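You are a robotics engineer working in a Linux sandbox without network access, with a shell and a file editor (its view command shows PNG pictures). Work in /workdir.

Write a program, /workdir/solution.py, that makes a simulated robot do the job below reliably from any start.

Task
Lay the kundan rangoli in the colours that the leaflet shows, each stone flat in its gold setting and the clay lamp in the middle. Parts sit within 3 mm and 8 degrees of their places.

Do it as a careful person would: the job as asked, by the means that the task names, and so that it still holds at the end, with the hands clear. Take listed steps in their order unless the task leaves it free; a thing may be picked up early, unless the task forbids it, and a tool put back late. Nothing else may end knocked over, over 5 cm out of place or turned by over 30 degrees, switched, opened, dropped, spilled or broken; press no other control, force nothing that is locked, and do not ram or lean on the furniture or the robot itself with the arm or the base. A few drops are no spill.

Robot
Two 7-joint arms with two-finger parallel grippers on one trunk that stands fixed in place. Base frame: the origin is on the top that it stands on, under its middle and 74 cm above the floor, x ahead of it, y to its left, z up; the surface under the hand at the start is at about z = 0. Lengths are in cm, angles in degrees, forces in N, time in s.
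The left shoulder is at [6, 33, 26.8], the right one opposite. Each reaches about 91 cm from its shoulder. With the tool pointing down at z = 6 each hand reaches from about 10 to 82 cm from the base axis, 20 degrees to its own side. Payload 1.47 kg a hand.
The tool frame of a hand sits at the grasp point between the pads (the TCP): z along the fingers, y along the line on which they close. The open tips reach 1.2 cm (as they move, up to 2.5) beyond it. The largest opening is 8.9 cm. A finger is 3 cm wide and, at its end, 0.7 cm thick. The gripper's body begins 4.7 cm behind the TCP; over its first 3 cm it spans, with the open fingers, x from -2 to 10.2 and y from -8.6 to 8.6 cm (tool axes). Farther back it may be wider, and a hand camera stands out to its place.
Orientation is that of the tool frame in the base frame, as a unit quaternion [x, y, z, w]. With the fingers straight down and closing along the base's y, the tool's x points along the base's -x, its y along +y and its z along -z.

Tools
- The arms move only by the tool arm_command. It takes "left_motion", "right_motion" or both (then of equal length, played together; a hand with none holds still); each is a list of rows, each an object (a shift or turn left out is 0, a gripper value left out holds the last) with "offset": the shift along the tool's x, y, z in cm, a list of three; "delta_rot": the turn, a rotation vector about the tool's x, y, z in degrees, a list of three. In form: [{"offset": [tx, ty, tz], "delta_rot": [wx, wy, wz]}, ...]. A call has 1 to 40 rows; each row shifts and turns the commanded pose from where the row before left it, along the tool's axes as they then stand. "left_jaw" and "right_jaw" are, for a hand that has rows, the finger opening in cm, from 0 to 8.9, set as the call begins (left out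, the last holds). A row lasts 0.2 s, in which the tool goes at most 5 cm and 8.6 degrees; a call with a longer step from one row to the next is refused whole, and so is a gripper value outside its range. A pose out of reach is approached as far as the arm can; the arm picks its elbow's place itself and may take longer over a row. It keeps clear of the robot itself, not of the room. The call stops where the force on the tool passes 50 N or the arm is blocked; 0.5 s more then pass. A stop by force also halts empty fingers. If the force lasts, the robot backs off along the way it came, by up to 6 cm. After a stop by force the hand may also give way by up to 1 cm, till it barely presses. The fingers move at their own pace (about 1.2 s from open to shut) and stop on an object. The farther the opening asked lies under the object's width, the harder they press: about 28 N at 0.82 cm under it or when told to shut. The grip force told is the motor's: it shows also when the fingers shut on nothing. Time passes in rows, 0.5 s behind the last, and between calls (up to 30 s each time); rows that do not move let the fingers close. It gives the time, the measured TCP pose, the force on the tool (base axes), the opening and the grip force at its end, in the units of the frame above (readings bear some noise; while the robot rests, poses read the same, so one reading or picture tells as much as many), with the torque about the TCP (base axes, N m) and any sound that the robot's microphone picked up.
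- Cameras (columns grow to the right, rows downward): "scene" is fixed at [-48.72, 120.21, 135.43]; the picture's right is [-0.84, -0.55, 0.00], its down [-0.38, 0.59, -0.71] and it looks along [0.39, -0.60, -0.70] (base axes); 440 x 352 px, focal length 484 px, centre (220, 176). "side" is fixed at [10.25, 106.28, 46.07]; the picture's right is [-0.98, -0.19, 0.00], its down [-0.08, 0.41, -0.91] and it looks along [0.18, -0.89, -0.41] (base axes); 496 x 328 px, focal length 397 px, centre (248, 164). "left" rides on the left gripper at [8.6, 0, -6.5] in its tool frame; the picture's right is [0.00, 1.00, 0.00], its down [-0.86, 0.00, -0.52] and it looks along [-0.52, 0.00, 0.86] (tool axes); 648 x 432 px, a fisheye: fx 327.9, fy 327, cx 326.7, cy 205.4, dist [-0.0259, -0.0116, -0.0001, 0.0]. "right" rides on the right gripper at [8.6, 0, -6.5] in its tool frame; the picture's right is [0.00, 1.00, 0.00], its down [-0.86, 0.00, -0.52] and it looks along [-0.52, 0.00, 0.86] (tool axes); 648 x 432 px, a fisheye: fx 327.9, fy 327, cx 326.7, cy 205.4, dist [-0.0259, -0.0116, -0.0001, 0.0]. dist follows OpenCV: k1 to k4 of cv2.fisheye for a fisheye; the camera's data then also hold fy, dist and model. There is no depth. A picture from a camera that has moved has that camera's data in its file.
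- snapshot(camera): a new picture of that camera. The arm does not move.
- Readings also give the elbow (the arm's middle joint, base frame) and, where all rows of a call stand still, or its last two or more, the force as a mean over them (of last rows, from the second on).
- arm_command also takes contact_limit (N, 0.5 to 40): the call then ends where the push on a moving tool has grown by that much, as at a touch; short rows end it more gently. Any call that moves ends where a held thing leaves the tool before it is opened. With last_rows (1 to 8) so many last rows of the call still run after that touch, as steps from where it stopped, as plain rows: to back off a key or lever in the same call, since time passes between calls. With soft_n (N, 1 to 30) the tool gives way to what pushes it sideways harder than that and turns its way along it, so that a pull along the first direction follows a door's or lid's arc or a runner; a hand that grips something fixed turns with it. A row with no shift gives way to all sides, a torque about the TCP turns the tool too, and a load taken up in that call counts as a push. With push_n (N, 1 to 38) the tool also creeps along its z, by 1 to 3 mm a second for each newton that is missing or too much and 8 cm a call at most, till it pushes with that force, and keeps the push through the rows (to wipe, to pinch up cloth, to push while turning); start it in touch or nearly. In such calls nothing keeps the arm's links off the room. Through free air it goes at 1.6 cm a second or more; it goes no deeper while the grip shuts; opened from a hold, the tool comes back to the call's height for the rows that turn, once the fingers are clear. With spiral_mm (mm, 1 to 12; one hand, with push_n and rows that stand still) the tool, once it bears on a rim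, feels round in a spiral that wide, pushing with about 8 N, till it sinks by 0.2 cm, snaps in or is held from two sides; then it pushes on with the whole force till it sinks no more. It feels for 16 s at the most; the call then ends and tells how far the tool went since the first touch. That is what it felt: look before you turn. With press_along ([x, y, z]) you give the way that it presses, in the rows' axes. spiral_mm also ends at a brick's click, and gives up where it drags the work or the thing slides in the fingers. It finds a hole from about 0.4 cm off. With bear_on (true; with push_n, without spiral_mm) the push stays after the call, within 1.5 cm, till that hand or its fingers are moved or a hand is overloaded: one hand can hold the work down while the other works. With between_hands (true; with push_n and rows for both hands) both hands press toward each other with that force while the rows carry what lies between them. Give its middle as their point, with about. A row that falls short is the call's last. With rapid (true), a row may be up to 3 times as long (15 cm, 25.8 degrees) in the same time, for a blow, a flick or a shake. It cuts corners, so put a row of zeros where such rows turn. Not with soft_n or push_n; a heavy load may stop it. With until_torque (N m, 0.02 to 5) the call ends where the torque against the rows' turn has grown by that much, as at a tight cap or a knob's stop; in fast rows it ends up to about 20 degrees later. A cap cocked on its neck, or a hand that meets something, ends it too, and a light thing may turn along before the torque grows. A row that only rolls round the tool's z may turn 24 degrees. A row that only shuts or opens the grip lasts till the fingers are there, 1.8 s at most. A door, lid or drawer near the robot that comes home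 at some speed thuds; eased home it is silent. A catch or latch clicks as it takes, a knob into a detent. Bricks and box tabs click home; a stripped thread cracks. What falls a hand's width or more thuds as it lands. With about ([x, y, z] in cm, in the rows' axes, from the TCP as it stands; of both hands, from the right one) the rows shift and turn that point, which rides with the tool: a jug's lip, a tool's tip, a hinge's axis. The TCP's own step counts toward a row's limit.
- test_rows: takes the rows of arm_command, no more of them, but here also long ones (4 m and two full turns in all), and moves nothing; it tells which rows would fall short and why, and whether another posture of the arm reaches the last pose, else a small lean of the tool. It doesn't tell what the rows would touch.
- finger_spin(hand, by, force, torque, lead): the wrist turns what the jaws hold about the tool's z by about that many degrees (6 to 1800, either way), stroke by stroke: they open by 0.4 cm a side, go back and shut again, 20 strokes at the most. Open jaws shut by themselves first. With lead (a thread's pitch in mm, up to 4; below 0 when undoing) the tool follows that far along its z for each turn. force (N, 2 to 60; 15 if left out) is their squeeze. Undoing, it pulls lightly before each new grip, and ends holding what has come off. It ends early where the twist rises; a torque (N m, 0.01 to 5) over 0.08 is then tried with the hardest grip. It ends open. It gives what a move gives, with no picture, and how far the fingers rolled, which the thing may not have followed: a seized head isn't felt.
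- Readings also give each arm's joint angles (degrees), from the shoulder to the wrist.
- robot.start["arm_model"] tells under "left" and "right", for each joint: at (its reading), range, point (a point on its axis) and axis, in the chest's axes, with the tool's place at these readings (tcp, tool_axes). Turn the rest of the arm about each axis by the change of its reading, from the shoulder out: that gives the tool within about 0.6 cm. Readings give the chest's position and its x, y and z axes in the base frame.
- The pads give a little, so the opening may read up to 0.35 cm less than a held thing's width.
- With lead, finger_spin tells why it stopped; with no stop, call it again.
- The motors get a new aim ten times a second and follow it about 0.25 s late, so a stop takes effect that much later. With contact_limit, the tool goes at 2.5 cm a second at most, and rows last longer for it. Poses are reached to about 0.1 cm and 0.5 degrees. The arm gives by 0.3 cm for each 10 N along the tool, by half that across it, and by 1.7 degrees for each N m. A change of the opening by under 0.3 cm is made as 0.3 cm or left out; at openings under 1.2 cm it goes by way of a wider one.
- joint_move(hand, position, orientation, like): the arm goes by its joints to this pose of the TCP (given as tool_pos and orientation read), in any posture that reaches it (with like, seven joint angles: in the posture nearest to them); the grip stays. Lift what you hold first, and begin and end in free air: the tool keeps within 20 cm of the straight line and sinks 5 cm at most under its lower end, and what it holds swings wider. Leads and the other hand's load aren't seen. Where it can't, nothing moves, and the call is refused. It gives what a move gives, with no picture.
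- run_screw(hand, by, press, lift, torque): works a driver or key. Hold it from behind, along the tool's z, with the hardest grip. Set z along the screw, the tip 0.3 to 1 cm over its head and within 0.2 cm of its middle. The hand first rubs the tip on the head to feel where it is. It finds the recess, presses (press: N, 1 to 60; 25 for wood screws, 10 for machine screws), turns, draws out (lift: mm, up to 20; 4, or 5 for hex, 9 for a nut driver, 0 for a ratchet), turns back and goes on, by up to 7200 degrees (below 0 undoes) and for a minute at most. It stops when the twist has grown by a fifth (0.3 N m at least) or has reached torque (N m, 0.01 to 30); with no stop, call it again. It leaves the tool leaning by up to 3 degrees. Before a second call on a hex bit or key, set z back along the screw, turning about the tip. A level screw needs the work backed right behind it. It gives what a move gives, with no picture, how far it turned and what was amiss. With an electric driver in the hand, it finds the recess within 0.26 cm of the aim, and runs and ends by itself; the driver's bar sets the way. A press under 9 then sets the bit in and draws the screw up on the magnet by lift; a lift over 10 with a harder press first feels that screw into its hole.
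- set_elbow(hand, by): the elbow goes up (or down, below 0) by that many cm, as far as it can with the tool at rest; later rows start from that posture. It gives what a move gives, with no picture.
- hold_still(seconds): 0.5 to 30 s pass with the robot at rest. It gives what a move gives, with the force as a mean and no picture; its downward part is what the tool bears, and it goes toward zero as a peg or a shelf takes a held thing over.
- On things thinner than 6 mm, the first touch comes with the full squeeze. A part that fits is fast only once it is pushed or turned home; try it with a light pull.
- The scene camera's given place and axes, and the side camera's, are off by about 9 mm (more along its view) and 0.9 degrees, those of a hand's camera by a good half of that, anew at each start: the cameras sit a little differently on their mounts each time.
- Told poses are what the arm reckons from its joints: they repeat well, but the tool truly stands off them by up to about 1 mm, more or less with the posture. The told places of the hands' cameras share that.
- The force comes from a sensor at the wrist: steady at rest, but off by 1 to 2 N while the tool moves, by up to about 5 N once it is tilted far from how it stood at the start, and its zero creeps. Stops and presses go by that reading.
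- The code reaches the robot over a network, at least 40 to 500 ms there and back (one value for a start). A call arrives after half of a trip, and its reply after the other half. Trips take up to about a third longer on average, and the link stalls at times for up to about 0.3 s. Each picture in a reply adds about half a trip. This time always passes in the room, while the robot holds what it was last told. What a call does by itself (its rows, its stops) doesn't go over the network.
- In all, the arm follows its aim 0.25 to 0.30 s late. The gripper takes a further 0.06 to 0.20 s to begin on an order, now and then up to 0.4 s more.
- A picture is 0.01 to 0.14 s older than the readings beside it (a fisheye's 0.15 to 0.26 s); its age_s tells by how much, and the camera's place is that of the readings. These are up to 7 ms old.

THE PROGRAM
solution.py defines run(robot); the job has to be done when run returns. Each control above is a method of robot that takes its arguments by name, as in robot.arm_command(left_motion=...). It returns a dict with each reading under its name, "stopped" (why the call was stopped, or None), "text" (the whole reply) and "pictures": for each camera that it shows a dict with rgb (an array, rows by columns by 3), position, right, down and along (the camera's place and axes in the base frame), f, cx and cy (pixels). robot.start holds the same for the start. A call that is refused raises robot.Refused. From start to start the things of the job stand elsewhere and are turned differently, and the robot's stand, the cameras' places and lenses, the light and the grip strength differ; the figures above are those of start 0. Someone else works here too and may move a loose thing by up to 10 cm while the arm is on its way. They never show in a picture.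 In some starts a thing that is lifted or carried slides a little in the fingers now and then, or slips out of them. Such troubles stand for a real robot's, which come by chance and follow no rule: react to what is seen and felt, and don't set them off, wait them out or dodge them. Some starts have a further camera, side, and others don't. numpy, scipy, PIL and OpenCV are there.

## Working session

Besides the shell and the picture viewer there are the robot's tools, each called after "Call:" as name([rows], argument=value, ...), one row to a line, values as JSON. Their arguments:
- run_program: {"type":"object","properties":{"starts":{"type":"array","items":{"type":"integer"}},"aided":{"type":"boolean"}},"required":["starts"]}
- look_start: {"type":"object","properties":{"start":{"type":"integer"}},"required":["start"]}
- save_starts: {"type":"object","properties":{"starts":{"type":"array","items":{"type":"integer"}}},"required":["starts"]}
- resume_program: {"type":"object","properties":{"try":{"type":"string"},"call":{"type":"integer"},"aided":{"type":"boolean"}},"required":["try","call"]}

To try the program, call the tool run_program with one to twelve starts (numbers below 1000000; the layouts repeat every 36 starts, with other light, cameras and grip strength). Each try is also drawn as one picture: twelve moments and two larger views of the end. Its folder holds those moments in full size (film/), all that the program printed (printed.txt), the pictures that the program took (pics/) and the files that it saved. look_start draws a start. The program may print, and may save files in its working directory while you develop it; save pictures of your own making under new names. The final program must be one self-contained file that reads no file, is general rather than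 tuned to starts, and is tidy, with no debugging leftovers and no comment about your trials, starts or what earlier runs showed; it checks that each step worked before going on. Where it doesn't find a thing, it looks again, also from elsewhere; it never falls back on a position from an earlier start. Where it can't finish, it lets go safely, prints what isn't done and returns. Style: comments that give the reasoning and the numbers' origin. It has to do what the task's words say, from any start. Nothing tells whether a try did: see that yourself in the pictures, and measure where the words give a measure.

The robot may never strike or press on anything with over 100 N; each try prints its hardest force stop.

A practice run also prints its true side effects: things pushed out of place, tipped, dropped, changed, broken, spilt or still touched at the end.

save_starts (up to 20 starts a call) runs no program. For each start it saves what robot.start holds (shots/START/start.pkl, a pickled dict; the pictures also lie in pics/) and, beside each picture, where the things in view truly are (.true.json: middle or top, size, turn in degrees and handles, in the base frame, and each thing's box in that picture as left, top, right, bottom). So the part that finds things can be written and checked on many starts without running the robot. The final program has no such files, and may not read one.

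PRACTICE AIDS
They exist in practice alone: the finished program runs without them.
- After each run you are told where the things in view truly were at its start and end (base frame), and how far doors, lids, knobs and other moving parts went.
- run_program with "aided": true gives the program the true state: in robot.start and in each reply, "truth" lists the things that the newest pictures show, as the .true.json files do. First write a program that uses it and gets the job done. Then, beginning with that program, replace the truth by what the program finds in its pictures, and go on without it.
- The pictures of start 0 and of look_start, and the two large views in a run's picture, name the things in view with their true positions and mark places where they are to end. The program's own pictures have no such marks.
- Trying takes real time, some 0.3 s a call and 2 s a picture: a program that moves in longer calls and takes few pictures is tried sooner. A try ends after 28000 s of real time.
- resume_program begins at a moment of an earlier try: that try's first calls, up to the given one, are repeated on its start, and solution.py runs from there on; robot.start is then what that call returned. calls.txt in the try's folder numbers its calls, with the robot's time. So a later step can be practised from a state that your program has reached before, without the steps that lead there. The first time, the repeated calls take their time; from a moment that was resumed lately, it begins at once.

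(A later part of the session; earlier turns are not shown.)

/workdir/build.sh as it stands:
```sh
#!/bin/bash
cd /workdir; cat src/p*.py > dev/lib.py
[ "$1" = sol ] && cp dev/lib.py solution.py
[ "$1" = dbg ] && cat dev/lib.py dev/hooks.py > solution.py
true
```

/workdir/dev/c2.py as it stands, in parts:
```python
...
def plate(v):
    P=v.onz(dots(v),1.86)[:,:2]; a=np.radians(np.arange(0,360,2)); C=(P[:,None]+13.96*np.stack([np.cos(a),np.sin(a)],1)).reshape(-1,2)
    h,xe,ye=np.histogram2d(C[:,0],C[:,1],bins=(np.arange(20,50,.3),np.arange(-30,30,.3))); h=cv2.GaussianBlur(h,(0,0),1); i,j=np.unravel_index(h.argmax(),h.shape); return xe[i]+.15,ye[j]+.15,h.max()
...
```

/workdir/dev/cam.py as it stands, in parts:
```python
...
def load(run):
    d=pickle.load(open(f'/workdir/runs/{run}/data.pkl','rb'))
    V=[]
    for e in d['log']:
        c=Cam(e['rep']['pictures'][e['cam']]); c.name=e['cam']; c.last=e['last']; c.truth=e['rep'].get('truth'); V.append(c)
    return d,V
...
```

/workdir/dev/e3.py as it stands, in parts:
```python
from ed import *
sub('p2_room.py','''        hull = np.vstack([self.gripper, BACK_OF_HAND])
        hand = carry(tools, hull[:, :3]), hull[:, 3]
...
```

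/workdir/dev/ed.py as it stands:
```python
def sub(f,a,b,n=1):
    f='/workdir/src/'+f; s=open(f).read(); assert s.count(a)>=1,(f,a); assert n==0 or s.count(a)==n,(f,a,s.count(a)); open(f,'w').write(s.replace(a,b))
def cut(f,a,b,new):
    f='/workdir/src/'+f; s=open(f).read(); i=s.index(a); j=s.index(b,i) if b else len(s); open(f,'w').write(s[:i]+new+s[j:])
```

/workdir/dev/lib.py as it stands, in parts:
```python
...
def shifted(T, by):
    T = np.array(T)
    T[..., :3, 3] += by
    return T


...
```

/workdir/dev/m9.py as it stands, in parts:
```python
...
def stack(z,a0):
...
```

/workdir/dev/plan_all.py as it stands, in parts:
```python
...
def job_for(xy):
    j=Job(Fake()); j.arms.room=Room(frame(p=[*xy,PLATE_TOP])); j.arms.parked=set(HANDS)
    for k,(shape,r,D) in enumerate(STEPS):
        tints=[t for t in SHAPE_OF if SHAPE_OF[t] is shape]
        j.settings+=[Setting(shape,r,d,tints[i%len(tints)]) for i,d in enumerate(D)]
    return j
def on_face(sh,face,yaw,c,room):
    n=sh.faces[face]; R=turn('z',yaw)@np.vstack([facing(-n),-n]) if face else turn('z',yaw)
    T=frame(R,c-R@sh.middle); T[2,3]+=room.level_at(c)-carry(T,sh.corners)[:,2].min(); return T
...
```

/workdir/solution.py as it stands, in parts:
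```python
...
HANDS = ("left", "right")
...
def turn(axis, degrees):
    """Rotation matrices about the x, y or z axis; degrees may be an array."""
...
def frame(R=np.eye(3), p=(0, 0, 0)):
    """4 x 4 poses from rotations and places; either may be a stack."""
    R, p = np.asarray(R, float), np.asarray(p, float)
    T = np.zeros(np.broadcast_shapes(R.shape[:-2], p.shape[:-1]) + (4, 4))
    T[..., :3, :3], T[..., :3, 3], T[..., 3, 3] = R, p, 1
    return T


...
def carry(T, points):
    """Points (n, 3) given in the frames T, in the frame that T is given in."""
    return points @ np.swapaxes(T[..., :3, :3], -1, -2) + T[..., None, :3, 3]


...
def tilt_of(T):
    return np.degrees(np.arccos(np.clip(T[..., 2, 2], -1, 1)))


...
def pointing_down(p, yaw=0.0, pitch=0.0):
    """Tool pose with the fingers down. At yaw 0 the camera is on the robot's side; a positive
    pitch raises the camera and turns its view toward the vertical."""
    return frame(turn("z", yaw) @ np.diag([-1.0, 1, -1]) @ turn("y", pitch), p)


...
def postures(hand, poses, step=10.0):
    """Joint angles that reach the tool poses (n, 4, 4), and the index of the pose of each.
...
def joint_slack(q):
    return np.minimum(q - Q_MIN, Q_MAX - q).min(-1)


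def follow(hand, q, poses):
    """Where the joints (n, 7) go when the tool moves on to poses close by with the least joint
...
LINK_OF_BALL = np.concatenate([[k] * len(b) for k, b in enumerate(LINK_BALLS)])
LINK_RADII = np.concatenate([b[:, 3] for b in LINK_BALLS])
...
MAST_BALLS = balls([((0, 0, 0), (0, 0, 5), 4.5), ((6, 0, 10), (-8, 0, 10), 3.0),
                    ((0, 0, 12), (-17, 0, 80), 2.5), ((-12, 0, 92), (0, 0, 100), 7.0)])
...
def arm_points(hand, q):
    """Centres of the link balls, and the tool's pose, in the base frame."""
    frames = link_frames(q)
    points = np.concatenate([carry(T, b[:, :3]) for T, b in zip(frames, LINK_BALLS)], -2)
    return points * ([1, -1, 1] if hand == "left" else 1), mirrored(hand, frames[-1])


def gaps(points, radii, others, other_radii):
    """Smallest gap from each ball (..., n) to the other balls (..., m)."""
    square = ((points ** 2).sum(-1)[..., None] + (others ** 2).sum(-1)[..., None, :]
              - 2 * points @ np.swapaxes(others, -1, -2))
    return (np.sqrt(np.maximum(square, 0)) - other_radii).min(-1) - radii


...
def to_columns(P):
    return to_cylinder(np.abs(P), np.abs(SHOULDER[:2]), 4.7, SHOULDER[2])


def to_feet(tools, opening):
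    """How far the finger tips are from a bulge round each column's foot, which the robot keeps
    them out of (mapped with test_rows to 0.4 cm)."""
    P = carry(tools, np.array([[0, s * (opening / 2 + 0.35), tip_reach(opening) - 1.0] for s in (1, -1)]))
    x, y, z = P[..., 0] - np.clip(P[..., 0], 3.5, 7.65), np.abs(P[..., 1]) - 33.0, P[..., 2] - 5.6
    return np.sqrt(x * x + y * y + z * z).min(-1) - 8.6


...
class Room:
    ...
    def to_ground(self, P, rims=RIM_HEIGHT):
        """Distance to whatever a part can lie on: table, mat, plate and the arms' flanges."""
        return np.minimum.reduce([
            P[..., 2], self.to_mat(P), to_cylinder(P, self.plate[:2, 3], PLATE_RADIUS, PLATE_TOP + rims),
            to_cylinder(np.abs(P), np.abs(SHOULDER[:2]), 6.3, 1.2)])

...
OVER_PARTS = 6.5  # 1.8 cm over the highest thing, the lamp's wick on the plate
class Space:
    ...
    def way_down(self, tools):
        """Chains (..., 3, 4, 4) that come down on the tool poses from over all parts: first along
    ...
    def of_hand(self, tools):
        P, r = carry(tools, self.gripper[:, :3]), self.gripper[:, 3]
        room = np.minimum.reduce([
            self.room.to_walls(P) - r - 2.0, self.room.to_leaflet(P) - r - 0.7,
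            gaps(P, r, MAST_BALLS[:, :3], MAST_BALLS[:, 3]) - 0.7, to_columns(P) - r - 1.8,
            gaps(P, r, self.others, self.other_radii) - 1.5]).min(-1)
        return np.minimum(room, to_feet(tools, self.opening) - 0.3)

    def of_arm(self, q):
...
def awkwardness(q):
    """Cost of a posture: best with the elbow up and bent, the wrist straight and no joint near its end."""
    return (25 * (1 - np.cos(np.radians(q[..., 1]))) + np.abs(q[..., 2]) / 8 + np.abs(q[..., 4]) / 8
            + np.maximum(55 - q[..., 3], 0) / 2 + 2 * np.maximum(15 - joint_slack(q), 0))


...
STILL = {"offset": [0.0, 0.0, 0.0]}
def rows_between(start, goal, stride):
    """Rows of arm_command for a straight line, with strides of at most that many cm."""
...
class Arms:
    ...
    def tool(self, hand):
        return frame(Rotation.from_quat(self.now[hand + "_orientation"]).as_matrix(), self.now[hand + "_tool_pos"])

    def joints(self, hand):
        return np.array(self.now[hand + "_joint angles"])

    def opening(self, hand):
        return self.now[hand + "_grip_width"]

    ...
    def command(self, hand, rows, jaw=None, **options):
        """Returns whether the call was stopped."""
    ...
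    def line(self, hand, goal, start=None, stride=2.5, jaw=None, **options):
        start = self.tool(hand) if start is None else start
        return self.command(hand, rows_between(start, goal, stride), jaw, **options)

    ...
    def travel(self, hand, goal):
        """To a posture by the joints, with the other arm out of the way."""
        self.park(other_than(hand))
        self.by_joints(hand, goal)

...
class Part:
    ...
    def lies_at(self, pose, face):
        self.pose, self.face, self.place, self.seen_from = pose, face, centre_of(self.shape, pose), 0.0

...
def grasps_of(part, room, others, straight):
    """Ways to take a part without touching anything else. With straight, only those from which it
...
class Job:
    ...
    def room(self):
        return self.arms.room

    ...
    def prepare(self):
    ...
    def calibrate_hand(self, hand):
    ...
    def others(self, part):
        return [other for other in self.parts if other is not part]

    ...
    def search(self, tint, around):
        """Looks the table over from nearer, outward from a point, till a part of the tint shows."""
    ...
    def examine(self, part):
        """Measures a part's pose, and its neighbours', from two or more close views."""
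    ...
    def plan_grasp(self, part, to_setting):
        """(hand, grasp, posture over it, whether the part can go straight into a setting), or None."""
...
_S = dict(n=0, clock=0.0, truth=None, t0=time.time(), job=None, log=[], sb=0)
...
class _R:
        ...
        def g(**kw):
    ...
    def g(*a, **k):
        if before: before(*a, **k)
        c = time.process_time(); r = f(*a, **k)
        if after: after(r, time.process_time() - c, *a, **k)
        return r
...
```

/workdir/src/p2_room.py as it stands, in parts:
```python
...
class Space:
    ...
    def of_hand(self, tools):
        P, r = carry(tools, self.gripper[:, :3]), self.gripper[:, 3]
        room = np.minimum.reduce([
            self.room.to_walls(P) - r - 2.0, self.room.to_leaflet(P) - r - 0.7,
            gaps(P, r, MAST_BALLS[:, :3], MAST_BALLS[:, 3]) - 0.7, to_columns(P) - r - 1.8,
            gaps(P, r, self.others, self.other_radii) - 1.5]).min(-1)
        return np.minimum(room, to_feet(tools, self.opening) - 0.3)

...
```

```bash
cd /workdir && cat > dev/probe_self.py <<'EOF'

def _terms(space, q):
    points, tools = arm_points(space.hand, q)
    def links(first, last):
        pick = (LINK_OF_BALL >= first) & (LINK_OF_BALL <= last)
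        return points[..., pick, :], LINK_RADII[pick]
    hand = carry(tools, space.hull[:, :3]), space.hull[:, 3]
    P, r = carry(tools, space.gripper[:, :3]), space.gripper[:, 3]
    A, ar = links(1, 6)
    return np.stack([(to_columns(P) - r - 1.8).min(-1), to_feet(tools, space.opening) - 0.3,
        (gaps(*hand, *links(0, 1)) - 2.8).min(-1), (gaps(*hand, *links(2, 4)) - 1.2).min(-1),
        (gaps(*links(5, 6), *links(0, 2)) - 3.2).min(-1), (gaps(*links(4, 4), *links(0, 1)) - 0.5).min(-1),
        (gaps(P, r, MAST_BALLS[:, :3], MAST_BALLS[:, 3]) - 0.7).min(-1), (gaps(P, r, space.others, space.other_radii) - 1.5).min(-1),
        (A[..., 2] - ar - OVER_PARTS).min(-1), (gaps(A, ar, MAST_BALLS[:, :3], MAST_BALLS[:, 3]) - 2.0).min(-1), (gaps(A, ar, space.others, space.other_radii) - 3.0).min(-1)], -1)

def _cands(s, p):
    a = s.arms; G = grasps_of(p, s.room, s.others(p), False); rows = []
    for op in set(g.opening for g in G):
        gs = [g for g in G if g.opening == op]; T = np.array([g.tool for g in gs])
        for hand in HANDS:
            space = a.space(hand, op); ch = space.way_down(T)
            for k in np.flatnonzero(space.of_hand(ch).min(-1) > -1.6):
                q, ix = postures(hand, ch[k:k + 1, 0], 8)
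                if not len(q): continue
                t = _terms(space, q); e = q; ok = joint_slack(q) > 5
                for m in (1, 2):
                    e, miss = follow(hand, e, np.broadcast_to(ch[k, m], (len(q), 4, 4))); t = np.minimum(t, _terms(space, e)); ok &= (miss < .1) & (joint_slack(e) > 5)
                ok &= (t[:, 6:].min(1) > -0.5) & (space.of_arm(q) > -0.7)
                sc = np.where(ok, np.minimum(t[:, :6], 0).sum(1) - awkwardness(q) / 100, -99); i = sc.argmax()
                if sc[i] > -99 and t[i].min() > -1.8: rows.append(dict(hand=hand, op=op, ch=ch[k], q=q[i], t=t[i], cost=gs[k].cost))
    return sorted(rows, key=lambda r: -r['t'].min())

def _work(s):
    import re
    s.arms.line("left", pointing_down([28, s.arms.tool("left")[1, 3], 34], 0, 15))
    s.prepare(); a = s.arms
    p = min(s.parts, key=lambda p: np.linalg.norm(np.abs(p.place[:2]) - [6, 33]))
    s.examine(p); rows = _cands(s, p); _p(len(rows), 'cands', p.place)
    rows = sorted(rows[:44], key=lambda r: r['hand'])
    for r in rows:
        hand = r['hand']
        try:
            s.hand = hand; a.travel(hand, r['q'])
            if abs(a.opening(hand) - r['op']) > .25: a.command(hand, [STILL] * 8, r['op'])
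        except Setback as e: continue
        far, near, goal = r['ch']
        R = rows_between(a.tool(hand), near, 0.45) + [STILL] + rows_between(near, goal, 0.4)
        text = a.robot.test_rows(**{hand + '_motion': R})['text']; r['text'] = text; r['at'] = a.joints(hand)
        m = re.search(r'\(row (\d+): ([^;]*); short by ([\d.]+) cm', text)
        _p('TEST', hand, r['op'], 'tilt %.0f' % (180 - tilt_of(goal)), goal[:3, 3], goal[:3, 0], 'terms', r['t'][:6], 'cost %.0f' % r['cost'], 'dq %.0f' % np.abs(r['at'] - r['q']).max(), len(R), m.groups() if m else 'OK')
    _pk.dump(rows, open('selfc3.pkl', 'wb'))
    s.settings = []
Job.work = _work
EOF
./build.sh dbg && cat dev/probe_self.py >> solution.py
cd dev && cat > /tmp/t.py <<'EOF'
from plan_all import *
_p=print
exec(open('/workdir/dev/probe_self.py').read())
j=job_for(np.array((34.5,-3))); p=Part('pink',np.array((7.47,24.72,1)),0); p.lies_at(on_face(p.shape,0,58.3,p.place,j.room),0); j.parts.append(p)
t0=time.time(); R=_cands(j,p); print(len(R),time.time()-t0)
for r in R[:44]: print(r['hand'],r['op'],'%.0f'%(180-tilt_of(r['ch'][2])),r['ch'][2][:3,3],r['t'][:6],'%.0f'%r['cost'])
EOF
PYTHONPATH=. python /tmp/t.py
```

```text
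Traceback (most recent call last):
  File "/tmp/t.py", line 1, in <module>
    from plan_all import *
  File "/workdir/dev/plan_all.py", line 1, in <module>
    from dv import *
  File "/workdir/dev/dv.py", line 1, in <module>
    from lib import *
  File "/workdir/dev/lib.py", line 6, in <module>
    import cv2
ModuleNotFoundError: No module named 'cv2'
```

```bash
cd /workdir/dev && echo $PYTHONPATH; cp /tmp/t.py t_self.py; python t_self.py
```

```text
8 2.861017942428589
left 3.6 40 [ 7.35 23.98  3.11] [-0.55 -0.5  -0.64 11.73  4.22 11.82] 31
left 3.8 34 [ 7.93 23.98  3.52] [-0.47 -0.64 -0.88  9.55  2.71 10.26] 77
left 3.6 56 [ 8.26 23.62  2.82] [-0.35 -0.89  1.02  3.44  0.94 12.43] 34
left 3.6 48 [ 8.09 23.86  2.99] [-0.57 -1.04 -0.81 12.26  6.32 14.05] 32
left 3.6 32 [ 7.24 23.31  3.1 ] [ 0.25  0.31 -1.09 10.48  2.64 10.2 ] 59
left 3.6 32 [ 8.3  23.56  3.1 ] [ 0.01 -0.41 -1.15  8.55  2.48 10.04] 59
left 3.6 40 [ 7.91 24.11  3.11] [-0.78 -1.17 -0.72 10.39  4.06 11.66] 31
left 3.8 34 [ 7.39 23.85  3.52] [-0.66 -1.25 -0.72  8.12  2.85 10.41] 77
```

```bash
cd /workdir && python - <<'EOF'
s=open('dev/probe_self.py').read()
s=s[:s.index('def _work(s):')].replace('> -1.6','> -2.0').replace('> -1.8','> -2.2')+'''
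def _work(s):
    import re
    s.arms.line("left", pointing_down([28, s.arms.tool("left")[1, 3], 34], 0, 15))
    s.hand = "left"; s.calibrate_hand("left"); a = s.arms; out = []
    rng = np.random.default_rng(int(abs(s.room.plate[1, 3]) * 1000)); n = 0
    while n < 14 and _S['n'] < 420:
        tint = rng.choice(['pink', 'pink', 'orange', 'red']); c = np.array([6, 33, 1.0]) + turn('z', rng.uniform(-150, 150))[:, 0] * rng.uniform(7.9, 10); yaw = rng.uniform(0, 360)
        if n == 0: tint, c, yaw = 'pink', np.array([7.47, 24.72, 1]) + rng.normal(0, .05, 3) * [1, 1, 0], 58.3
        p = Part(str(tint), c, 0); p.lies_at(frame(turn('z', yaw), c * [1, 1, 0]), 0); s.parts = [p]
        if n and (s.room.to_ground(carry(p.pose, p.shape.corners)).min() < -.05 or s.plan_grasp(p, False)): continue
        n += 1; rows = [r for r in _cands(s, p) if r['hand'] == 'left']; _p('STONE', tint, c, 'yaw %.0f' % yaw, len(rows))
        for r in rows[:10 if n == 1 else 6]:
            hand = r['hand']
            try:
                s.hand = hand; a.travel(hand, r['q'])
                if abs(a.opening(hand) - r['op']) > .25: a.command(hand, [STILL] * 8, r['op'])
            except Setback as e: continue
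            far, near, goal = r['ch']
            R = rows_between(a.tool(hand), near, 0.45) + [STILL] + rows_between(near, goal, 0.4)
            text = a.robot.test_rows(**{hand + '_motion': R})['text']; r['text'] = text; r['at'] = a.joints(hand); r['stone'] = (str(tint), c, yaw); r['n'] = len(R)
            m = re.search(r'\\(row (\\d+): ([^;]*); short by ([\\d.]+) cm', text); out.append(r)
            _p('TEST', r['op'], 'tilt %.0f' % (180 - tilt_of(goal)), goal[:3, 3], 'terms', r['t'][:5], 'dq %.0f' % np.abs(r['at'] - r['q']).max(), len(R), (m.group(1), m.group(2)[:30], m.group(3)) if m else 'OK')
    _pk.dump(out, open('selfc3.pkl', 'wb'))
    s.settings = []; s.parts = []
Job.work = _work
'''
open('dev/probe_self.py','w').write(s)
EOF
./build.sh dbg && cat dev/probe_self.py >> solution.py
```

```text
(no output)
```

Call:
run_program(starts=[56,8,21], aided=true)

```text
start 56: the program ran to its end; ended at 473 s after 242 calls; force stops 0; side effects: none; picture: runs/024_start56/film.png
truly, at the start (base frame, cm): drop stone middle [50.2, -36.9, 1.9], turned 51.0 degrees; drop stone middle [32.4, 20.5, 1.9], turned 136.0 degrees; drop stone middle [46.9, -49.8, 1.0], turned -109.0 degrees; drop stone middle [49.6, 27.7, 1.9], turned -36.0 degrees; drop stone middle [10.5, 15.6, 1.0], turned 162.0 degrees; drop stone middle [42.7, 36.0, 1.9], turned 180.0 degrees; diamond stone middle [57.9, -30.7, 1.0], turned 67.0 degrees; diamond stone middle [44.6, -27.1, 1.9], turned 148.0 degrees; diamond stone middle [29.4, -53.3, 1.0], turned 5.0 degrees; diamond stone middle [21.2, 27.8, 1.9], turned -108.0 degrees; diamond stone middle [35.3, 40.9, 1.0], turned -61.0 degrees; diamond stone middle [34.1, -24.0, 1.9], turned -159.0 degrees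; octagon stone middle [38.6, -31.5, 1.9], turned 71.0 degrees; octagon stone middle [20.7, -48.2, 1.0], turned 129.0 degrees; octagon stone middle [32.9, 32.8, 1.9], turned -82.0 degrees; octagon stone middle [23.6, 19.8, 1.9], turned 48.0 degrees
truly, at the end (base frame, cm): drop stone middle [50.2, -36.9, 1.9], turned 51.0 degrees; drop stone middle [32.4, 20.5, 1.9], turned 136.0 degrees; drop stone middle [46.9, -49.8, 1.0], turned -109.0 degrees; drop stone middle [49.6, 27.7, 1.9], turned -36.0 degrees; drop stone middle [10.5, 15.6, 1.0], turned 162.0 degrees; drop stone middle [42.7, 36.0, 1.9], turned 180.0 degrees; diamond stone middle [57.9, -30.7, 1.0], turned 67.0 degrees; diamond stone middle [44.6, -27.1, 1.9], turned 148.0 degrees; diamond stone middle [29.4, -53.3, 1.0], turned 5.0 degrees; diamond stone middle [21.2, 27.8, 1.9], turned -108.0 degrees; diamond stone middle [35.3, 40.9, 1.0], turned -61.0 degrees; diamond stone middle [34.1, -24.0, 1.9], turned -159.0 degrees; octagon stone middle [38.6, -31.5, 1.9], turned 71.0 degrees; octagon stone middle [20.7, -48.2, 1.0], turned 129.0 degrees; octagon stone middle [23.6, 19.8, 1.9], turned 48.0 degrees; octagon stone middle [43.6, -33.9, 1.9], turned -164.0 degrees
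laid 0 setbacks 1 calls 242 real 316

start 8: the program ran to its end; ended at 530 s after 253 calls; force stops 0; side effects: none; picture: runs/024_start8/film.png
truly, at the start (base frame, cm): drop stone middle [21.6, -37.0, 1.9], turned -44.0 degrees; drop stone middle [40.6, 22.7, 1.9], turned 139.0 degrees; drop stone middle [38.0, -31.6, 1.9], turned 33.0 degrees; drop stone middle [53.3, 42.1, 1.0], turned 167.0 degrees; drop stone middle [14.5, 24.3, 1.0], turned -30.0 degrees; drop stone middle [47.0, 27.4, 1.9], turned 96.0 degrees; diamond stone middle [37.9, -24.1, 1.9], turned -59.0 degrees; diamond stone middle [33.3, -38.5, 1.9], turned 82.0 degrees; diamond stone middle [49.2, -48.2, 1.0], turned 2.0 degrees; diamond stone middle [34.0, 40.0, 1.4], turned 64.0 degrees; diamond stone middle [32.2, 17.0, 1.9], turned -74.0 degrees; diamond stone middle [18.1, -47.5, 1.0], turned -178.0 degrees; octagon stone middle [29.2, -46.5, 1.3], turned -11.0 degrees; octagon stone middle [20.5, -23.5, 1.9], turned -44.0 degrees; octagon stone middle [25.9, 32.1, 1.9], turned -38.0 degrees; octagon stone middle [11.3, 17.8, 1.0], turned -58.0 degrees
truly, at the end (base frame, cm): drop stone middle [21.6, -37.0, 1.9], turned -44.0 degrees; drop stone middle [40.6, 22.7, 1.9], turned 139.0 degrees; drop stone middle [38.0, -31.6, 1.9], turned 33.0 degrees; drop stone middle [53.3, 42.1, 1.0], turned 167.0 degrees; drop stone middle [14.5, 24.3, 1.0], turned -30.0 degrees; drop stone middle [47.0, 27.4, 1.9], turned 96.0 degrees; diamond stone middle [37.9, -24.1, 1.9], turned -59.0 degrees; diamond stone middle [33.3, -38.5, 1.9], turned 82.0 degrees; diamond stone middle [49.2, -48.2, 1.0], turned 2.0 degrees; diamond stone middle [34.0, 40.0, 1.4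], turned 64.0 degrees; diamond stone middle [32.2, 17.0, 1.9], turned -74.0 degrees; diamond stone middle [18.1, -47.5, 1.0], turned -178.0 degrees; octagon stone middle [29.2, -46.5, 1.3], turned -11.0 degrees; octagon stone middle [20.5, -23.5, 1.9], turned -44.0 degrees; octagon stone middle [25.9, 32.1, 1.9], turned -38.0 degrees; octagon stone middle [11.3, 17.8, 1.0], turned -58.0 degrees
laid 0 setbacks 2 calls 253 real 335

start 21: the program ran to its end; ended at 444 s after 237 calls; force stops 0; side effects: none; picture: runs/024_start21/film.png
truly, at the start (base frame, cm): drop stone middle [52.7, -20.7, 1.5], turned -129.0 degrees; drop stone middle [45.3, 46.2, 1.9], turned 4.0 degrees; drop stone middle [25.2, -19.6, 1.9], turned 10.0 degrees; drop stone middle [49.0, 40.5, 1.9], turned -16.0 degrees; drop stone middle [27.5, 39.1, 1.9], turned -91.0 degrees; drop stone middle [34.4, 54.1, 1.6], turned -113.0 degrees; diamond stone middle [30.5, -8.5, 1.9], turned 89.0 degrees; diamond stone middle [34.0, -22.5, 1.9], turned -85.0 degrees; diamond stone middle [12.5, -2.8, 1.0], turned 179.0 degrees; diamond stone middle [16.4, 32.3, 1.0], turned 137.0 degrees; diamond stone middle [37.0, 44.9, 1.9], turned 165.0 degrees; diamond stone middle [11.9, -19.1, 1.0], turned 85.0 degrees; octagon stone middle [43.4, -7.2, 1.9], turned -122.0 degrees; octagon stone middle [25.3, -13.5, 1.9], turned 151.0 degrees; octagon stone middle [43.8, 59.8, 1.0], turned 41.0 degrees; octagon stone middle [16.8, 51.4, 1.3], turned 89.0 degrees
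truly, at the end (base frame, cm): drop stone middle [52.7, -20.7, 1.5], turned -129.0 degrees; drop stone middle [45.3, 46.2, 1.9], turned 4.0 degrees; drop stone middle [25.2, -19.6, 1.9], turned 10.0 degrees; drop stone middle [49.0, 40.5, 1.9], turned -16.0 degrees; drop stone middle [27.5, 39.1, 1.9], turned -91.0 degrees; drop stone middle [34.4, 54.1, 1.6], turned -113.0 degrees; diamond stone middle [30.5, -8.5, 1.9], turned 89.0 degrees; diamond stone middle [34.0, -22.5, 1.9], turned -85.0 degrees; diamond stone middle [12.5, -2.8, 1.0], turned 179.0 degrees; diamond stone middle [16.4, 32.3, 1.0], turned 137.0 degrees; diamond stone middle [37.0, 44.9, 1.9], turned 165.0 degrees; diamond stone middle [11.9, -19.1, 1.0], turned 85.0 degrees; octagon stone middle [43.4, -7.2, 1.9], turned -122.0 degrees; octagon stone middle [25.3, -13.5, 1.9], turned 151.0 degrees; octagon stone middle [43.8, 59.8, 1.0], turned 41.0 degrees; octagon stone middle [16.8, 51.4, 1.3], turned 89.0 degrees
laid 0 setbacks 2 calls 237 real 311
```

```bash
cd /workdir && grep -h "STONE\|TEST" runs/024_start56/log.txt | cut -c13-170 | sed 's/  */ /g' | head -40; python - <<'EOF'
import pickle,numpy as np,re,glob
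np.set_printoptions(suppress=True,precision=2,linewidth=170)
R=[r for f in glob.glob('/workdir/runs/024_*/selfc3.pkl') for r in pickle.load(open(f,'rb'))]
for r in R: r['ok']=not re.search(r'\(row (\d+): ([^;]*); short by ([\d.]+) cm',r['text'])
print(len(R),sum(r['ok'] for r in R))
for k,name in enumerate(['col','feet','hand01','hand24','l56']):
    t=np.array([r['t'][k] for r in R]); ok=np.array([r['ok'] for r in R])
    print(name,[(lo,int(((t>=lo)&(t<lo+.3)&ok).sum()),int(((t>=lo)&(t<lo+.3)).sum())) for lo in np.arange(-2.1,.3,.3).round(1).tolist()])
EOF
```

```text
STONE pink [ 7.5 24.69 1. ] yaw 58 13
TEST 3.6 tilt 40 [ 7.38 23.95 3.11] terms [-0.52 -0.47 -0.61 11.78 4.24] dq 6 22 ('19', "the arm would meet the robot's", '0.4')
TEST 3.8 tilt 34 [ 7.96 23.94 3.52] terms [-0.44 -0.61 -0.84 9.59 2.73] dq 1 22 ('18', "the arm would meet the robot's", '0.4')
TEST 3.6 tilt 56 [ 8.29 23.59 2.82] terms [-0.31 -0.85 1.06 3.45 0.98] dq 1 29 ('25', "the arm would meet the robot's", '0.5')
TEST 3.6 tilt 48 [ 8.12 23.83 2.99] terms [-0.52 -1. -0.77 12.3 6.35] dq 0 25 ('20', "the arm would meet the robot's", '0.4')
TEST 3.6 tilt 32 [ 7.27 23.28 3.1 ] terms [ 0.28 0.34 -1.05 10.52 2.66] dq 3 20 OK
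TEST 3.6 tilt 32 [ 8.33 23.53 3.1 ] terms [ 0.05 -0.38 -1.11 8.59 2.5 ] dq 2 20 OK
TEST 3.6 tilt 40 [ 7.94 24.08 3.11] terms [-0.73 -1.14 -0.68 10.43 4.08] dq 2 22 ('15', "the arm would meet the robot's", '0.3')
TEST 3.8 tilt 34 [ 7.42 23.82 3.52] terms [-0.62 -1.22 -0.68 8.16 2.88] dq 0 22 ('15', "the arm would meet the robot's", '0.4')
TEST 3.8 tilt 34 [ 7.42 23.82 3.52] terms [-0.79 -1.22 -1.79 5.29 2.95] dq 1 22 ('15', "the arm would meet the robot's", '0.4')
TEST 3.6 tilt 32 [ 7.83 24.24 3.41] terms [-0.8 -1.24 -1.89 12.11 2.59] dq 4 19 ('11', "the arm would meet the robot's", '0.3')
STONE pink [12.83 37.16 1. ] yaw 138 6
TEST 3.6 tilt 32 [14.12 37.76 3.1 ] terms [ 0.36 -1.02 -1.43 9.23 2.53] dq 0 20 ('13', "the arm would meet the robot's", '0.4')
TEST 3.6 tilt 56 [14.06 37.73 2.82] terms [-0. -1.53 0.8 13.9 8.48] dq 0 29 ('23', "the arm would meet the robot's", '0.5')
TEST 3.6 tilt 48 [13.79 37.61 2.99] terms [-0.22 -1.68 -1.16 12.17 6.51] dq 4 25 ('18', "the arm would meet the robot's", '0.4')
TEST 3.6 tilt 32 [13.32 38.5 3.1 ] terms [-0.84 -1.63 -1.72 12.33 2.62] dq 1 20 ('10', "the arm would meet the robot's", '0.4')
TEST 3.6 tilt 40 [13.51 37.48 3.11] terms [-0.43 -1.83 -0.97 10.19 4.13] dq 1 22 ('13', "the arm would meet the robot's", '0.4')
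TEST 3.8 tilt 34 [13.68 36.92 3.52] terms [-0.3 -1.64 -2.11 11.33 2.6 ] dq 0 22 ('11', "the arm would meet the robot's", '0.4')
STONE red [ 6.01 41.57 1. ] yaw 347 6
TEST 6.6 tilt 56 [ 6.27 42.64 2.65] terms [ 0.59 -0.08 1.07 14.25 8.53] dq 1 29 OK
TEST 6.6 tilt 40 [ 6.18 42.26 3.07] terms [ 0.29 -0.35 -0.47 11.33 4.38] dq 2 21 ('19', "the arm would meet the robot's", '0.4')
TEST 6.6 tilt 48 [ 6.21 42.38 2.78] terms [ 0.16 -0.26 -0.83 12.54 6.56] dq 3 24 ('22', "the arm would meet the robot's", '0.5')
TEST 6.6 tilt 24 [ 6.45 43.39 2.81] terms [ 1.6 1.08 -1.57 12.81 2.58] dq 0 19 OK
TEST 6.6 tilt 32 [ 6.1 41.95 3.15] terms [ 0.05 -0.55 -1.89 12.24 2.5 ] dq 1 19 ('15', "the arm would meet the robot's", '0.4')
STONE pink [ 0.43 26.86 1. ] yaw 142 1
TEST 3.6 tilt 32 [ 0.29 26.32 3.41] terms [-1.01 -1.66 -2.05 12.57 1.22] dq 1 19 ('9', "the arm would meet the robot's", '0.4')
STONE pink [11.69 39.59 1. ] yaw 134 23
TEST 3.6 tilt 56 [12.23 40.83 2.82] terms [ 0.25 -0.39 1.43 3.58 1.42] dq 1 29 ('26', "the arm would meet the robot's", '0.5')
TEST 3.6 tilt 48 [12.12 40.56 2.99] terms [ 0.03 -0.54 -0.48 12.68 6.77] dq 1 25 ('22', "the arm would meet the robot's", '0.4')
TEST 3.6 tilt 40 [11.99 40.27 3.11] terms [-0.19 -0.69 -0.33 11.61 4.41] dq 1 22 ('18', "the arm would meet the robot's", '0.4')
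TEST 3.6 tilt 32 [12.26 40.89 3.1 ] terms [ 0.61 0.12 -0.78 9.73 2.82] dq 1 20 OK
TEST 3.6 tilt 32 [13.02 40.11 3.1 ] terms [ 0.22 -0.9 -0.87 9.26 2.37] dq 2 20 ('13', "the arm would meet the robot's", '0.4')
TEST 3.8 tilt 34 [12.48 39.96 3.52] terms [-0.12 -0.93 -0.65 9.09 3.12] dq 1 21 ('15', "the arm would meet the robot's", '0.5')
STONE pink [11.36 39.07 1. ] yaw 283 12
TEST 3.6 tilt 32 [12.52 39.9 3.1 ] terms [ 0.19 -0.94 -1.36 9.81 2.53] dq 1 20 ('13', "the arm would meet the robot's", '0.4')
TEST 3.6 tilt 56 [11.59 40.4 2.82] terms [-0.86 -1.4 0.49 3.38 0.49] dq 1 29 ('23', "the arm would meet the robot's", '0.4')
TEST 3.6 tilt 56 [12.47 39.86 2.82] terms [-0.17 -1.44 0.86 13.99 8.41] dq 1 29 ('23', "the arm would meet the robot's", '0.4')
TEST 3.6 tilt 32 [11.6 40.48 3.1 ] terms [-0.51 -0.9 -1.52 12.51 2.63] dq 1 20 ('13', "the arm would meet the robot's", '0.4')
TEST 3.6 tilt 48 [11.54 40.12 2.99] terms [-1.07 -1.56 -1.15 11.81 5.91] dq 1 25 ('18', "the arm would meet the robot's", '0.4')
TEST 3.6 tilt 48 [12.23 39.69 2.99] terms [-0.4 -1.6 -1.07 12.2 6.43] dq 4 25 ('18', "the arm would meet the robot's", '0.4')
226 20
col [(-2.1, 0, 0), (-1.8, 0, 0), (-1.5, 0, 4), (-1.2, 0, 23), (-0.9, 0, 41), (-0.6, 1, 48), (-0.3, 1, 41), (0.0, 7, 34)]
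feet [(-2.1, 0, 12), (-1.8, 0, 26), (-1.5, 0, 44), (-1.2, 0, 47), (-0.9, 0, 44), (-0.6, 2, 32), (-0.3, 8, 11), (0.0, 5, 5)]
hand01 [(-2.1, 0, 9), (-1.8, 3, 17), (-1.5, 4, 28), (-1.2, 5, 48), (-0.9, 5, 43), (-0.6, 2, 24), (-0.3, 0, 9), (0.0, 0, 7)]
hand24 [(-2.1, 0, 0), (-1.8, 0, 0), (-1.5, 0, 0), (-1.2, 0, 0), (-0.9, 0, 0), (-0.6, 0, 0), (-0.3, 0, 0), (0.0, 0, 0)]
l56 [(-2.1, 0, 0), (-1.8, 0, 0), (-1.5, 0, 1), (-1.2, 0, 0), (-0.9, 0, 0), (-0.6, 0, 0), (-0.3, 1, 1), (0.0, 0, 4)]
```

```bash
cd /workdir && python - <<'EOF'
import pickle,numpy as np,re,glob
np.set_printoptions(suppress=True,precision=2,linewidth=170)
R=[r for f in glob.glob('/workdir/runs/024_*/selfc3.pkl') for r in pickle.load(open(f,'rb'))]
for r in R: r['m']=re.search(r'\(row (\d+): ([^;]*); short by ([\d.]+) cm',r['text'])
for r in sorted(R,key=lambda r:-r['t'][1])[:42]:
    g=r['ch'][2]; print('OK  ' if not r['m'] else 'r%s/%s'%(r['m'].group(1),r['n']), r['op'],'tilt %.0f'%np.degrees(np.arccos(-g[2,2])),'camera up' if g[2,0]>0 else 'camera low',g[:3,3],r['t'][:5])
print(set(r['m'].group(2) for r in R if r['m']))
EOF
cd dev; python - <<'EOF'
from dv import *
import re
R=pickle.load(open('/workdir/runs/017_start29/selfc2.pkl','rb'))
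print(len(R), R[0].keys()); print(set(r['m'][1] for r in R if r['m']))
EOF
ls /workdir/dev
```

```text
OK   6.6 tilt 24 camera low [ 6.45 43.39  2.81] [ 1.6   1.08 -1.57 12.81  2.58]
OK   6.6 tilt 24 camera low [12.3  24.42  2.81] [ 1.14  0.86 -1.28 13.21  2.86]
OK   3.6 tilt 32 camera low [ 7.27 23.25  3.1 ] [ 0.31  0.37 -1.02 10.54  2.67]
OK   3.6 tilt 32 camera low [ 7.27 23.28  3.1 ] [ 0.28  0.34 -1.05 10.52  2.66]
OK   3.6 tilt 32 camera low [ 7.26 23.28  3.1 ] [ 0.28  0.34 -1.06 10.51  2.65]
OK   4.4 tilt 24 camera low [ 4.67 22.5   3.06] [ 0.64  0.23 -1.24 11.74 -0.18]
OK   3.6 tilt 32 camera low [ 4.34 23.24  3.1 ] [ 0.14  0.22 -0.96  8.45  2.55]
OK   3.6 tilt 32 camera low [ 8.54 41.98  3.1 ] [ 0.18  0.17 -1.52  7.77  2.2 ]
OK   6.6 tilt 32 camera low [12.14 25.01  2.84] [ 0.42  0.16 -0.79  9.28  2.38]
OK   3.6 tilt 32 camera low [12.26 40.89  3.1 ] [ 0.61  0.12 -0.78  9.73  2.82]
OK   3.6 tilt 32 camera low [ 4.6  42.38  3.1 ] [-0.1  -0.   -1.37 11.97  2.58]
OK   3.6 tilt 32 camera low [12.51 40.74  3.1 ] [ 1.14 -0.02 -0.73  9.49  2.96]
OK   6.6 tilt 56 camera up [ 6.27 42.64  2.65] [ 0.59 -0.08  1.07 14.25  8.53]
OK   6.6 tilt 24 camera low [16.33 32.06  2.81] [ 1.25 -0.1  -1.58 12.86  2.63]
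OK   3.6 tilt 32 camera low [14.13 39.63  3.1 ] [ 0.66 -0.2  -0.37  8.56  2.85]
OK   3.6 tilt 32 camera low [15.26 37.43  3.1 ] [ 1.27 -0.22 -0.58  9.64  3.05]
OK   6.6 tilt 24 camera low [ 0.35 42.38  2.81] [ 0.06 -0.26 -0.71 10.32  2.69]
r22/24 6.6 tilt 48 camera up [ 6.21 42.38  2.78] [ 0.16 -0.26 -0.83 12.54  6.56]
r27/29 6.6 tilt 56 camera up [12.1  25.17  2.65] [ 0.11 -0.29  1.29 14.49  8.35]
OK   3.6 tilt 32 camera low [12.19 40.3   3.1 ] [ 0.18 -0.3  -1.28  9.53  2.54]
r15/19 3.6 tilt 32 camera low [ 1.54 24.35  3.41] [ 0.   -0.3  -1.11  8.3   2.49]
r27/29 3.6 tilt 56 camera up [ 8.52 41.91  2.82] [-0.18 -0.34  0.71 13.72  8.56]
r16/20 4.4 tilt 32 camera low [ 5.03 22.95  3.07] [-0.03 -0.35 -0.77 11.87  2.51]
r19/21 6.6 tilt 40 camera low [ 6.18 42.26  3.07] [ 0.29 -0.35 -0.47 11.33  4.38]
r16/20 3.6 tilt 32 camera low [ 8.33 23.5   3.1 ] [ 0.07 -0.35 -1.08  8.6   2.52]
OK   3.6 tilt 32 camera low [ 8.33 23.53  3.1 ] [ 0.05 -0.38 -1.11  8.59  2.5 ]
r16/20 3.6 tilt 32 camera low [ 8.32 23.53  3.1 ] [ 0.04 -0.38 -1.11  8.58  2.5 ]
r26/29 3.6 tilt 56 camera up [12.23 40.83  2.82] [ 0.25 -0.39  1.43  3.58  1.42]
r14/19 4.4 tilt 24 camera low [16.67 30.57  3.06] [ 0.95 -0.39 -0.88 13.32  2.65]
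r15/20 3.6 tilt 32 camera low [ 2.07 24.58  3.1 ] [-0.37 -0.42 -1.56 12.31  2.55]
r22/26 3.8 tilt 49 camera up [13.69 39.96  3.36] [ 0.43 -0.43 -0.53 12.64  6.82]
OK   3.6 tilt 48 camera up [ 4.25 23.59  2.99] [-0.43 -0.43 -0.61 12.37  6.62]
r14/20 3.6 tilt 32 camera low [ 1.19 24.69  3.1 ] [ 0.28 -0.43 -1.25  8.2   2.43]
r16/20 3.6 tilt 32 camera low [15.09 37.38  3.1 ] [ 0.64 -0.44 -0.76  9.78  2.83]
r19/22 3.6 tilt 40 camera low [ 7.38 23.92  3.11] [-0.49 -0.45 -0.58 11.8   4.25]
r26/29 3.6 tilt 56 camera up [ 8.08 42.4   2.82] [ 0.18 -0.45  1.07 14.14  8.59]
r21/24 6.6 tilt 48 camera up [12.03 25.43  2.78] [-0.13 -0.46 -0.51 12.81  7.18]
r19/22 3.6 tilt 40 camera low [ 7.38 23.95  3.11] [-0.52 -0.47 -0.61 11.78  4.24]
r19/22 3.6 tilt 40 camera low [ 7.37 23.95  3.11] [-0.52 -0.48 -0.61 11.77  4.24]
r22/25 3.6 tilt 48 camera up [ 8.48 41.62  2.99] [-0.4  -0.49 -1.24 12.08  6.55]
r27/29 3.6 tilt 56 camera up [ 5.56 42.24  2.82] [-0.07 -0.5   0.7  13.74  8.54]
r26/29 3.6 tilt 56 camera up [ 4.59 42.31  2.82] [-0.46 -0.51  0.81 13.99  8.2 ]
{"the arm would meet the robot's body"}
555 dict_keys(['a', 'opening', 'inboard', 'pitch', 'y', 'roll', 'z', 'T', 'q', 'A', 'text', 'm'])
{'joint 1, 7 at its end (1 is at the shoulder)', "the arm would meet the robot's body", 'joint 1 at its end (1 is at the shoulder)', 'joint 2, 4 at its end (1 is at the shoulder)'}
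c1.py
c2.py
c3.py
calib.py
cam.py
caps.py
dv.py
e1.py
e2.py
e3.py
e4.py
ed.py
grasp_diag.py
h1.py
h2.py
h3.py
h4.py
h5.py
hooks.py
j1.py
j2.py
j3.py
j4.py
j5.py
k1.py
k2.py
k3.py
k4.py
k5.py
k6.py
k7.py
k8.py
kin.py
l1.py
lib.py
m1.py
m10.py
m11.py
m2.py
m3.py
m4.py
m5.py
m6.py
m7.py
m8.py
m9.py
mc_moved.py
ov.py
ov2.py
plan_all.py
plates.py
probe2.py
probe_common.py
probe_push.py
probe_self.py
push_diag.py
push_diag2.py
push_test.py
s1.py
s2.py
s3.py
s4.py
s5.py
sb.sh
st.py
t1.py
t2.py
t3.py
t4.py
t5.py
t6.py
t7.py
t_self.py
u1.py
u2.py
u3.py
v1.py
why.py
```

```bash
cd /workdir/dev && cat > t_self2.py <<'EOF'
from plan_all import *
_p=print
exec(open('/workdir/dev/probe_self.py').read())
R=pickle.load(open('/workdir/runs/017_start29/selfc2.pkl','rb'))
j=job_for(np.array((34.5,-3))); col=np.array([6,33.,0]); out=[]
for r in R:
    if not r['m'] or 'body' not in r['m'][1]: continue
    row=int(r['m'][0]); 
    if row<3: continue
    d=turn('z',r['a'])[:,0]; sp=j.arms.space('left',r['opening']); q=r['q']
    from scipy.spatial.transform import Slerp
    S=Slerp([0,1],Rotation.from_matrix([r['T'][:3,:3],r['A'][:3,:3]]))
    for u in np.linspace(0,1,8)[1:]: q,_=follow('left',q,frame(S(u).as_matrix(),r['T'][:3,3]*(1-u)+r['A'][:3,3]*u))
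    dist=(row-1)*.33-float(r['m'][2])
    for u in (.33,.66,1): q,_=follow('left',q,shifted(r['A'],-d*dist*u))
    t=_terms(sp,q); out.append((t,r))
    
T=np.array([t for t,_ in out]); print(len(T))
for t,r in sorted(out,key=lambda e:-e[0][2]):
    if t[1]>0.15: print(r['a'],r['inboard'],'pitch',r['pitch'],'y',r['y'],'roll',r['roll'],'z',r['z'],r['opening'],t[:6])
EOF
python t_self2.py > /tmp/o.txt; wc -l /tmp/o.txt; awk 'NR<25 || NR%6==0' /tmp/o.txt
```

```text
117 /tmp/o.txt
509
30 0 pitch 0 y -90 roll 0 z 3 2.0 [ 4.56  6.72  2.47 14.18 -0.29  8.51]
30 0 pitch 0 y 90 roll 0 z 3 2.0 [ 4.52  6.68  2.43 12.45 -1.62  7.42]
-30 0 pitch 0 y -90 roll 0 z 3 4.4 [ 3.96  5.72  1.92 14.4  -0.09  8.63]
-60 0 pitch 0 y -90 roll 0 z 3 4.4 [ 3.86  6.25  1.82 14.27 -0.21  8.55]
60 0 pitch 0 y -90 roll 0 z 3 4.4 [ 3.86  6.25  1.82 14.33 -0.14  8.6 ]
0 0 pitch 0 y -90 roll 0 z 3 4.4 [ 3.76  5.29  1.73 14.17 -0.31  8.5 ]
30 0 pitch 0 y -90 roll 0 z 3 4.4 [ 3.76  5.53  1.73 14.18 -0.3   8.5 ]
90 0 pitch 0 y -90 roll 0 z 3 4.4 [ 3.76  6.88  1.73 14.19 -0.28  8.52]
-90 0 pitch 0 y -90 roll 0 z 3 4.4 [ 3.75  6.87  1.71 13.81 -0.68  8.23]
-45 0 pitch 0 y 90 roll 0 z 3 4.4 [ 3.75  5.79  1.71 12.84 -1.4   7.63]
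45 0 pitch 0 y 90 roll 0 z 3 4.4 [ 3.75  5.79  1.71 12.78 -1.44  7.6 ]
-15 0 pitch 0 y 90 roll 0 z 3 4.4 [ 3.75  5.34  1.71 12.76 -1.45  7.59]
15 0 pitch 0 y 90 roll 0 z 3 4.4 [ 3.75  5.34  1.71 12.68 -1.49  7.54]
60 0 pitch 0 y 90 roll 0 z 3 4.4 [ 3.75  6.14  1.71 12.64 -1.51  7.52]
90 0 pitch 0 y 90 roll 0 z 3 4.4 [ 3.75  6.87  1.71 12.55 -1.56  7.48]
-30 0 pitch 0 y 90 roll 0 z 3 4.4 [ 3.75  5.52  1.71 12.39 -1.63  7.4 ]
-60 0 pitch 0 y 90 roll 0 z 3 4.4 [ 3.75  6.14  1.71 12.36 -1.64  7.38]
120 0 pitch 0 y -90 roll 0 z 3 4.4 [ 3.74  5.81  1.7  14.17 -0.3   8.51]
15 0 pitch 0 y -90 roll 0 z 3 4.4 [ 3.73  5.32  1.7  14.19 -0.28  8.52]
-15 0 pitch 0 y -90 roll 0 z 3 4.4 [ 3.73  5.32  1.7  14.2  -0.26  8.53]
45 0 pitch 0 y -90 roll 0 z 3 4.4 [ 3.73  5.77  1.7  14.2  -0.26  8.53]
-45 0 pitch 0 y -90 roll 0 z 3 4.4 [ 3.73  5.78  1.7  14.22 -0.24  8.54]
120 0 pitch 0 y 90 roll 0 z 3 4.4 [ 3.04  5.8   1.68 12.57 -1.56  7.49]
30 0 pitch 0 y -90 roll 0 z 3 8.9 [ 2.26  3.06  0.54 14.18 -0.3   8.5 ]
15 0 pitch -40 y 0 roll 0 z 12 4.4 [ 0.76  0.24  0.38 10.7   6.37 14.1 ]
120 0 pitch -16 y 35 roll 0 z 3 4.4 [-1.77  1.37 -0.15 11.01 -0.31  8.23]
30 0 pitch 0 y 90 roll 24 z 3 2.0 [ 0.74  0.37 -1.07 14.61  2.4   9.97]
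60 0 pitch -16 y 35 roll 0 z 3 4.4 [ 1.34  1.13 -1.43  9.49 -1.6   7.47]
30 1 pitch 32 y 0 roll 0 z 3 2.0 [-0.57  1.61 -1.57 11.92  4.53 12.15]
0 0 pitch -40 y 0 roll 0 z 12 8.9 [ 0.62  0.81 -1.69  8.54  5.22 12.88]
120 0 pitch -16 y -35 roll 0 z 3 4.4 [ 1.01  0.77 -1.75 11.07 -1.57  7.59]
-30 1 pitch 32 y 0 roll 0 z 3 4.4 [-0.9   1.46 -1.9  11.59  4.31 11.92]
0 1 pitch 32 y 0 roll 0 z 8 8.9 [-1.13  2.12 -2.03  8.51  4.87 12.5 ]
60 1 pitch 32 y 0 roll 0 z 8 4.4 [-1.13  1.13 -2.03  8.54  4.89 12.53]
0 0 pitch -16 y 0 roll 0 z 7 8.9 [ 0.57  1.13 -2.18  8.24 -0.    8.29]
-15 0 pitch -16 y 0 roll 0 z 3 4.4 [ 1.01  1.04 -2.24 10.42 -0.84  7.98]
-60 1 pitch 32 y 0 roll 0 z 3 4.4 [-1.46  1.42 -2.46 11.1   3.98 11.58]
60 0 pitch -16 y 0 roll 0 z 3 4.4 [ 0.38  1.01 -2.87  9.67 -1.57  7.53]
```

```bash
cd /workdir/dev && cat mc_moved.py && python - <<'EOF'
from ed import *
sub('p2_room.py',"gaps(*hand, *links(0, 1)) - 2.8","gaps(*hand, *links(0, 1)) - 2.1")
sub('p2_room.py',"to_columns(P) - r - 1.8","to_columns(P) - r - 1.5")
sub('p2_room.py',"to_feet(tools, self.opening) - 0.3)","to_feet(tools, self.opening) - 0.15)")
EOF
../build.sh; cat > t_ring.py <<'EOF'
from plan_all import *
j=job_for(np.array((34.5,-3))); rng=np.random.default_rng(1)
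for r in (8.0,8.4,8.8,9.3,10):
  out=[]
  for tint in ('pink','orange','red'):
    ok=n=0
    for a in range(-120,121,30):
        c=np.array([6,33,1.0])+turn('z',a)[:,0]*r; p=Part(tint,c,0); p.lies_at(frame(turn('z',rng.uniform(0,360)),c*[1,1,0]),0); j.parts=[p]
        if j.room.to_ground(carry(p.pose,p.shape.corners)).min()<-.05: continue
        n+=1; ok+=bool(j.plan_grasp(p,False))
    out.append('%s %d/%d'%(tint,ok,n))
  print(r,out,flush=True)
p=Part('pink',np.array((7.47,24.72,1)),0); p.lies_at(on_face(p.shape,0,58.3,p.place,j.room),0); j.parts=[p]; r=j.plan_grasp(p,True); print(r[0],r[1].tool,r[3])
EOF
time python t_ring.py
```

```text
from plan_all import *
rng=np.random.default_rng(int(sys.argv[1])); N=int(sys.argv[2])
plates=pickle.load(open('/workdir/tmp/plates.pkl','rb'))
bad=[];n=0;t0=time.time()
while n<N:
    s=rng.choice(sorted(plates)); xy=np.array(plates[s]); j=job_for(xy)
    i=rng.integers(len(L[s])); t=L[s][i]
    c=np.array(t['centre'],float); a=rng.random()*2*np.pi; c[:2]+=rng.uniform(5,10)*np.array([np.cos(a),np.sin(a)])
    tint=SH[t['name'][:4]][i%2]; p=Part(tint,c,0)
    if not j.room.on_table(c) or np.linalg.norm(np.abs(c[:2])-[6,33])<6.3+p.shape.radius or np.linalg.norm(c[:2])<8 or np.linalg.norm(c[:2]-xy)<14.5+p.shape.radius or j.room.to_leaflet(c)<p.shape.radius: continue
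    p.lies_at(on_face(p.shape,0,rng.random()*360,c,j.room),0); j.parts.append(p); n+=1
    views=0
    for h in j.hands_for(p.place):
        eyes=np.vstack([eyes_round(p.place,10.5,15.5),eyes_round(p.place,12,21)])
        for k in range(2):
            b=j.arms.vantage(h,p.place,eyes)
            if b is None: break
            e=carry(tool_pose(h,b[2]),CAMERA_AT[None])[0]; eyes=eyes[unit(eyes-p.place)@unit(e-p.place)<np.cos(np.radians(42))]; views+=1
        if views>=2: break
    r=j.plan_grasp(p,True)
    if views<2 or r is None:
        print(s,xy.round(),p.shape.name,p.place[:2].round(1),'v',views,r and r[0],'rcol %.1f'%np.linalg.norm(np.abs(c[:2])-[6,33]),flush=True); bad.append((s,p.tint,p.pose))
print('n',n,'bad',len(bad),'%.0fs'%(time.time()-t0))
pickle.dump(bad,open(f'/workdir/tmp/bad{sys.argv[1]}.pkl','wb'))
8.0 ['pink 0/9', 'orange 1/6', 'red 0/0']
8.4 ['pink 4/9', 'orange 1/7', 'red 4/6']
8.8 ['pink 7/9', 'orange 3/9', 'red 2/9']
9.3 ['pink 9/9', 'orange 7/9', 'red 6/9']
10 ['pink 9/9', 'orange 9/9', 'red 8/9']
left [[-0.14 -0.99  0.08  7.24]
 [-0.84  0.16  0.52 23.31]
 [-0.53  0.   -0.85  3.1 ]
 [ 0.    0.    0.    1.  ]] False
real	1m43.383s
user	1m39.995s
sys	0m2.062s
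```

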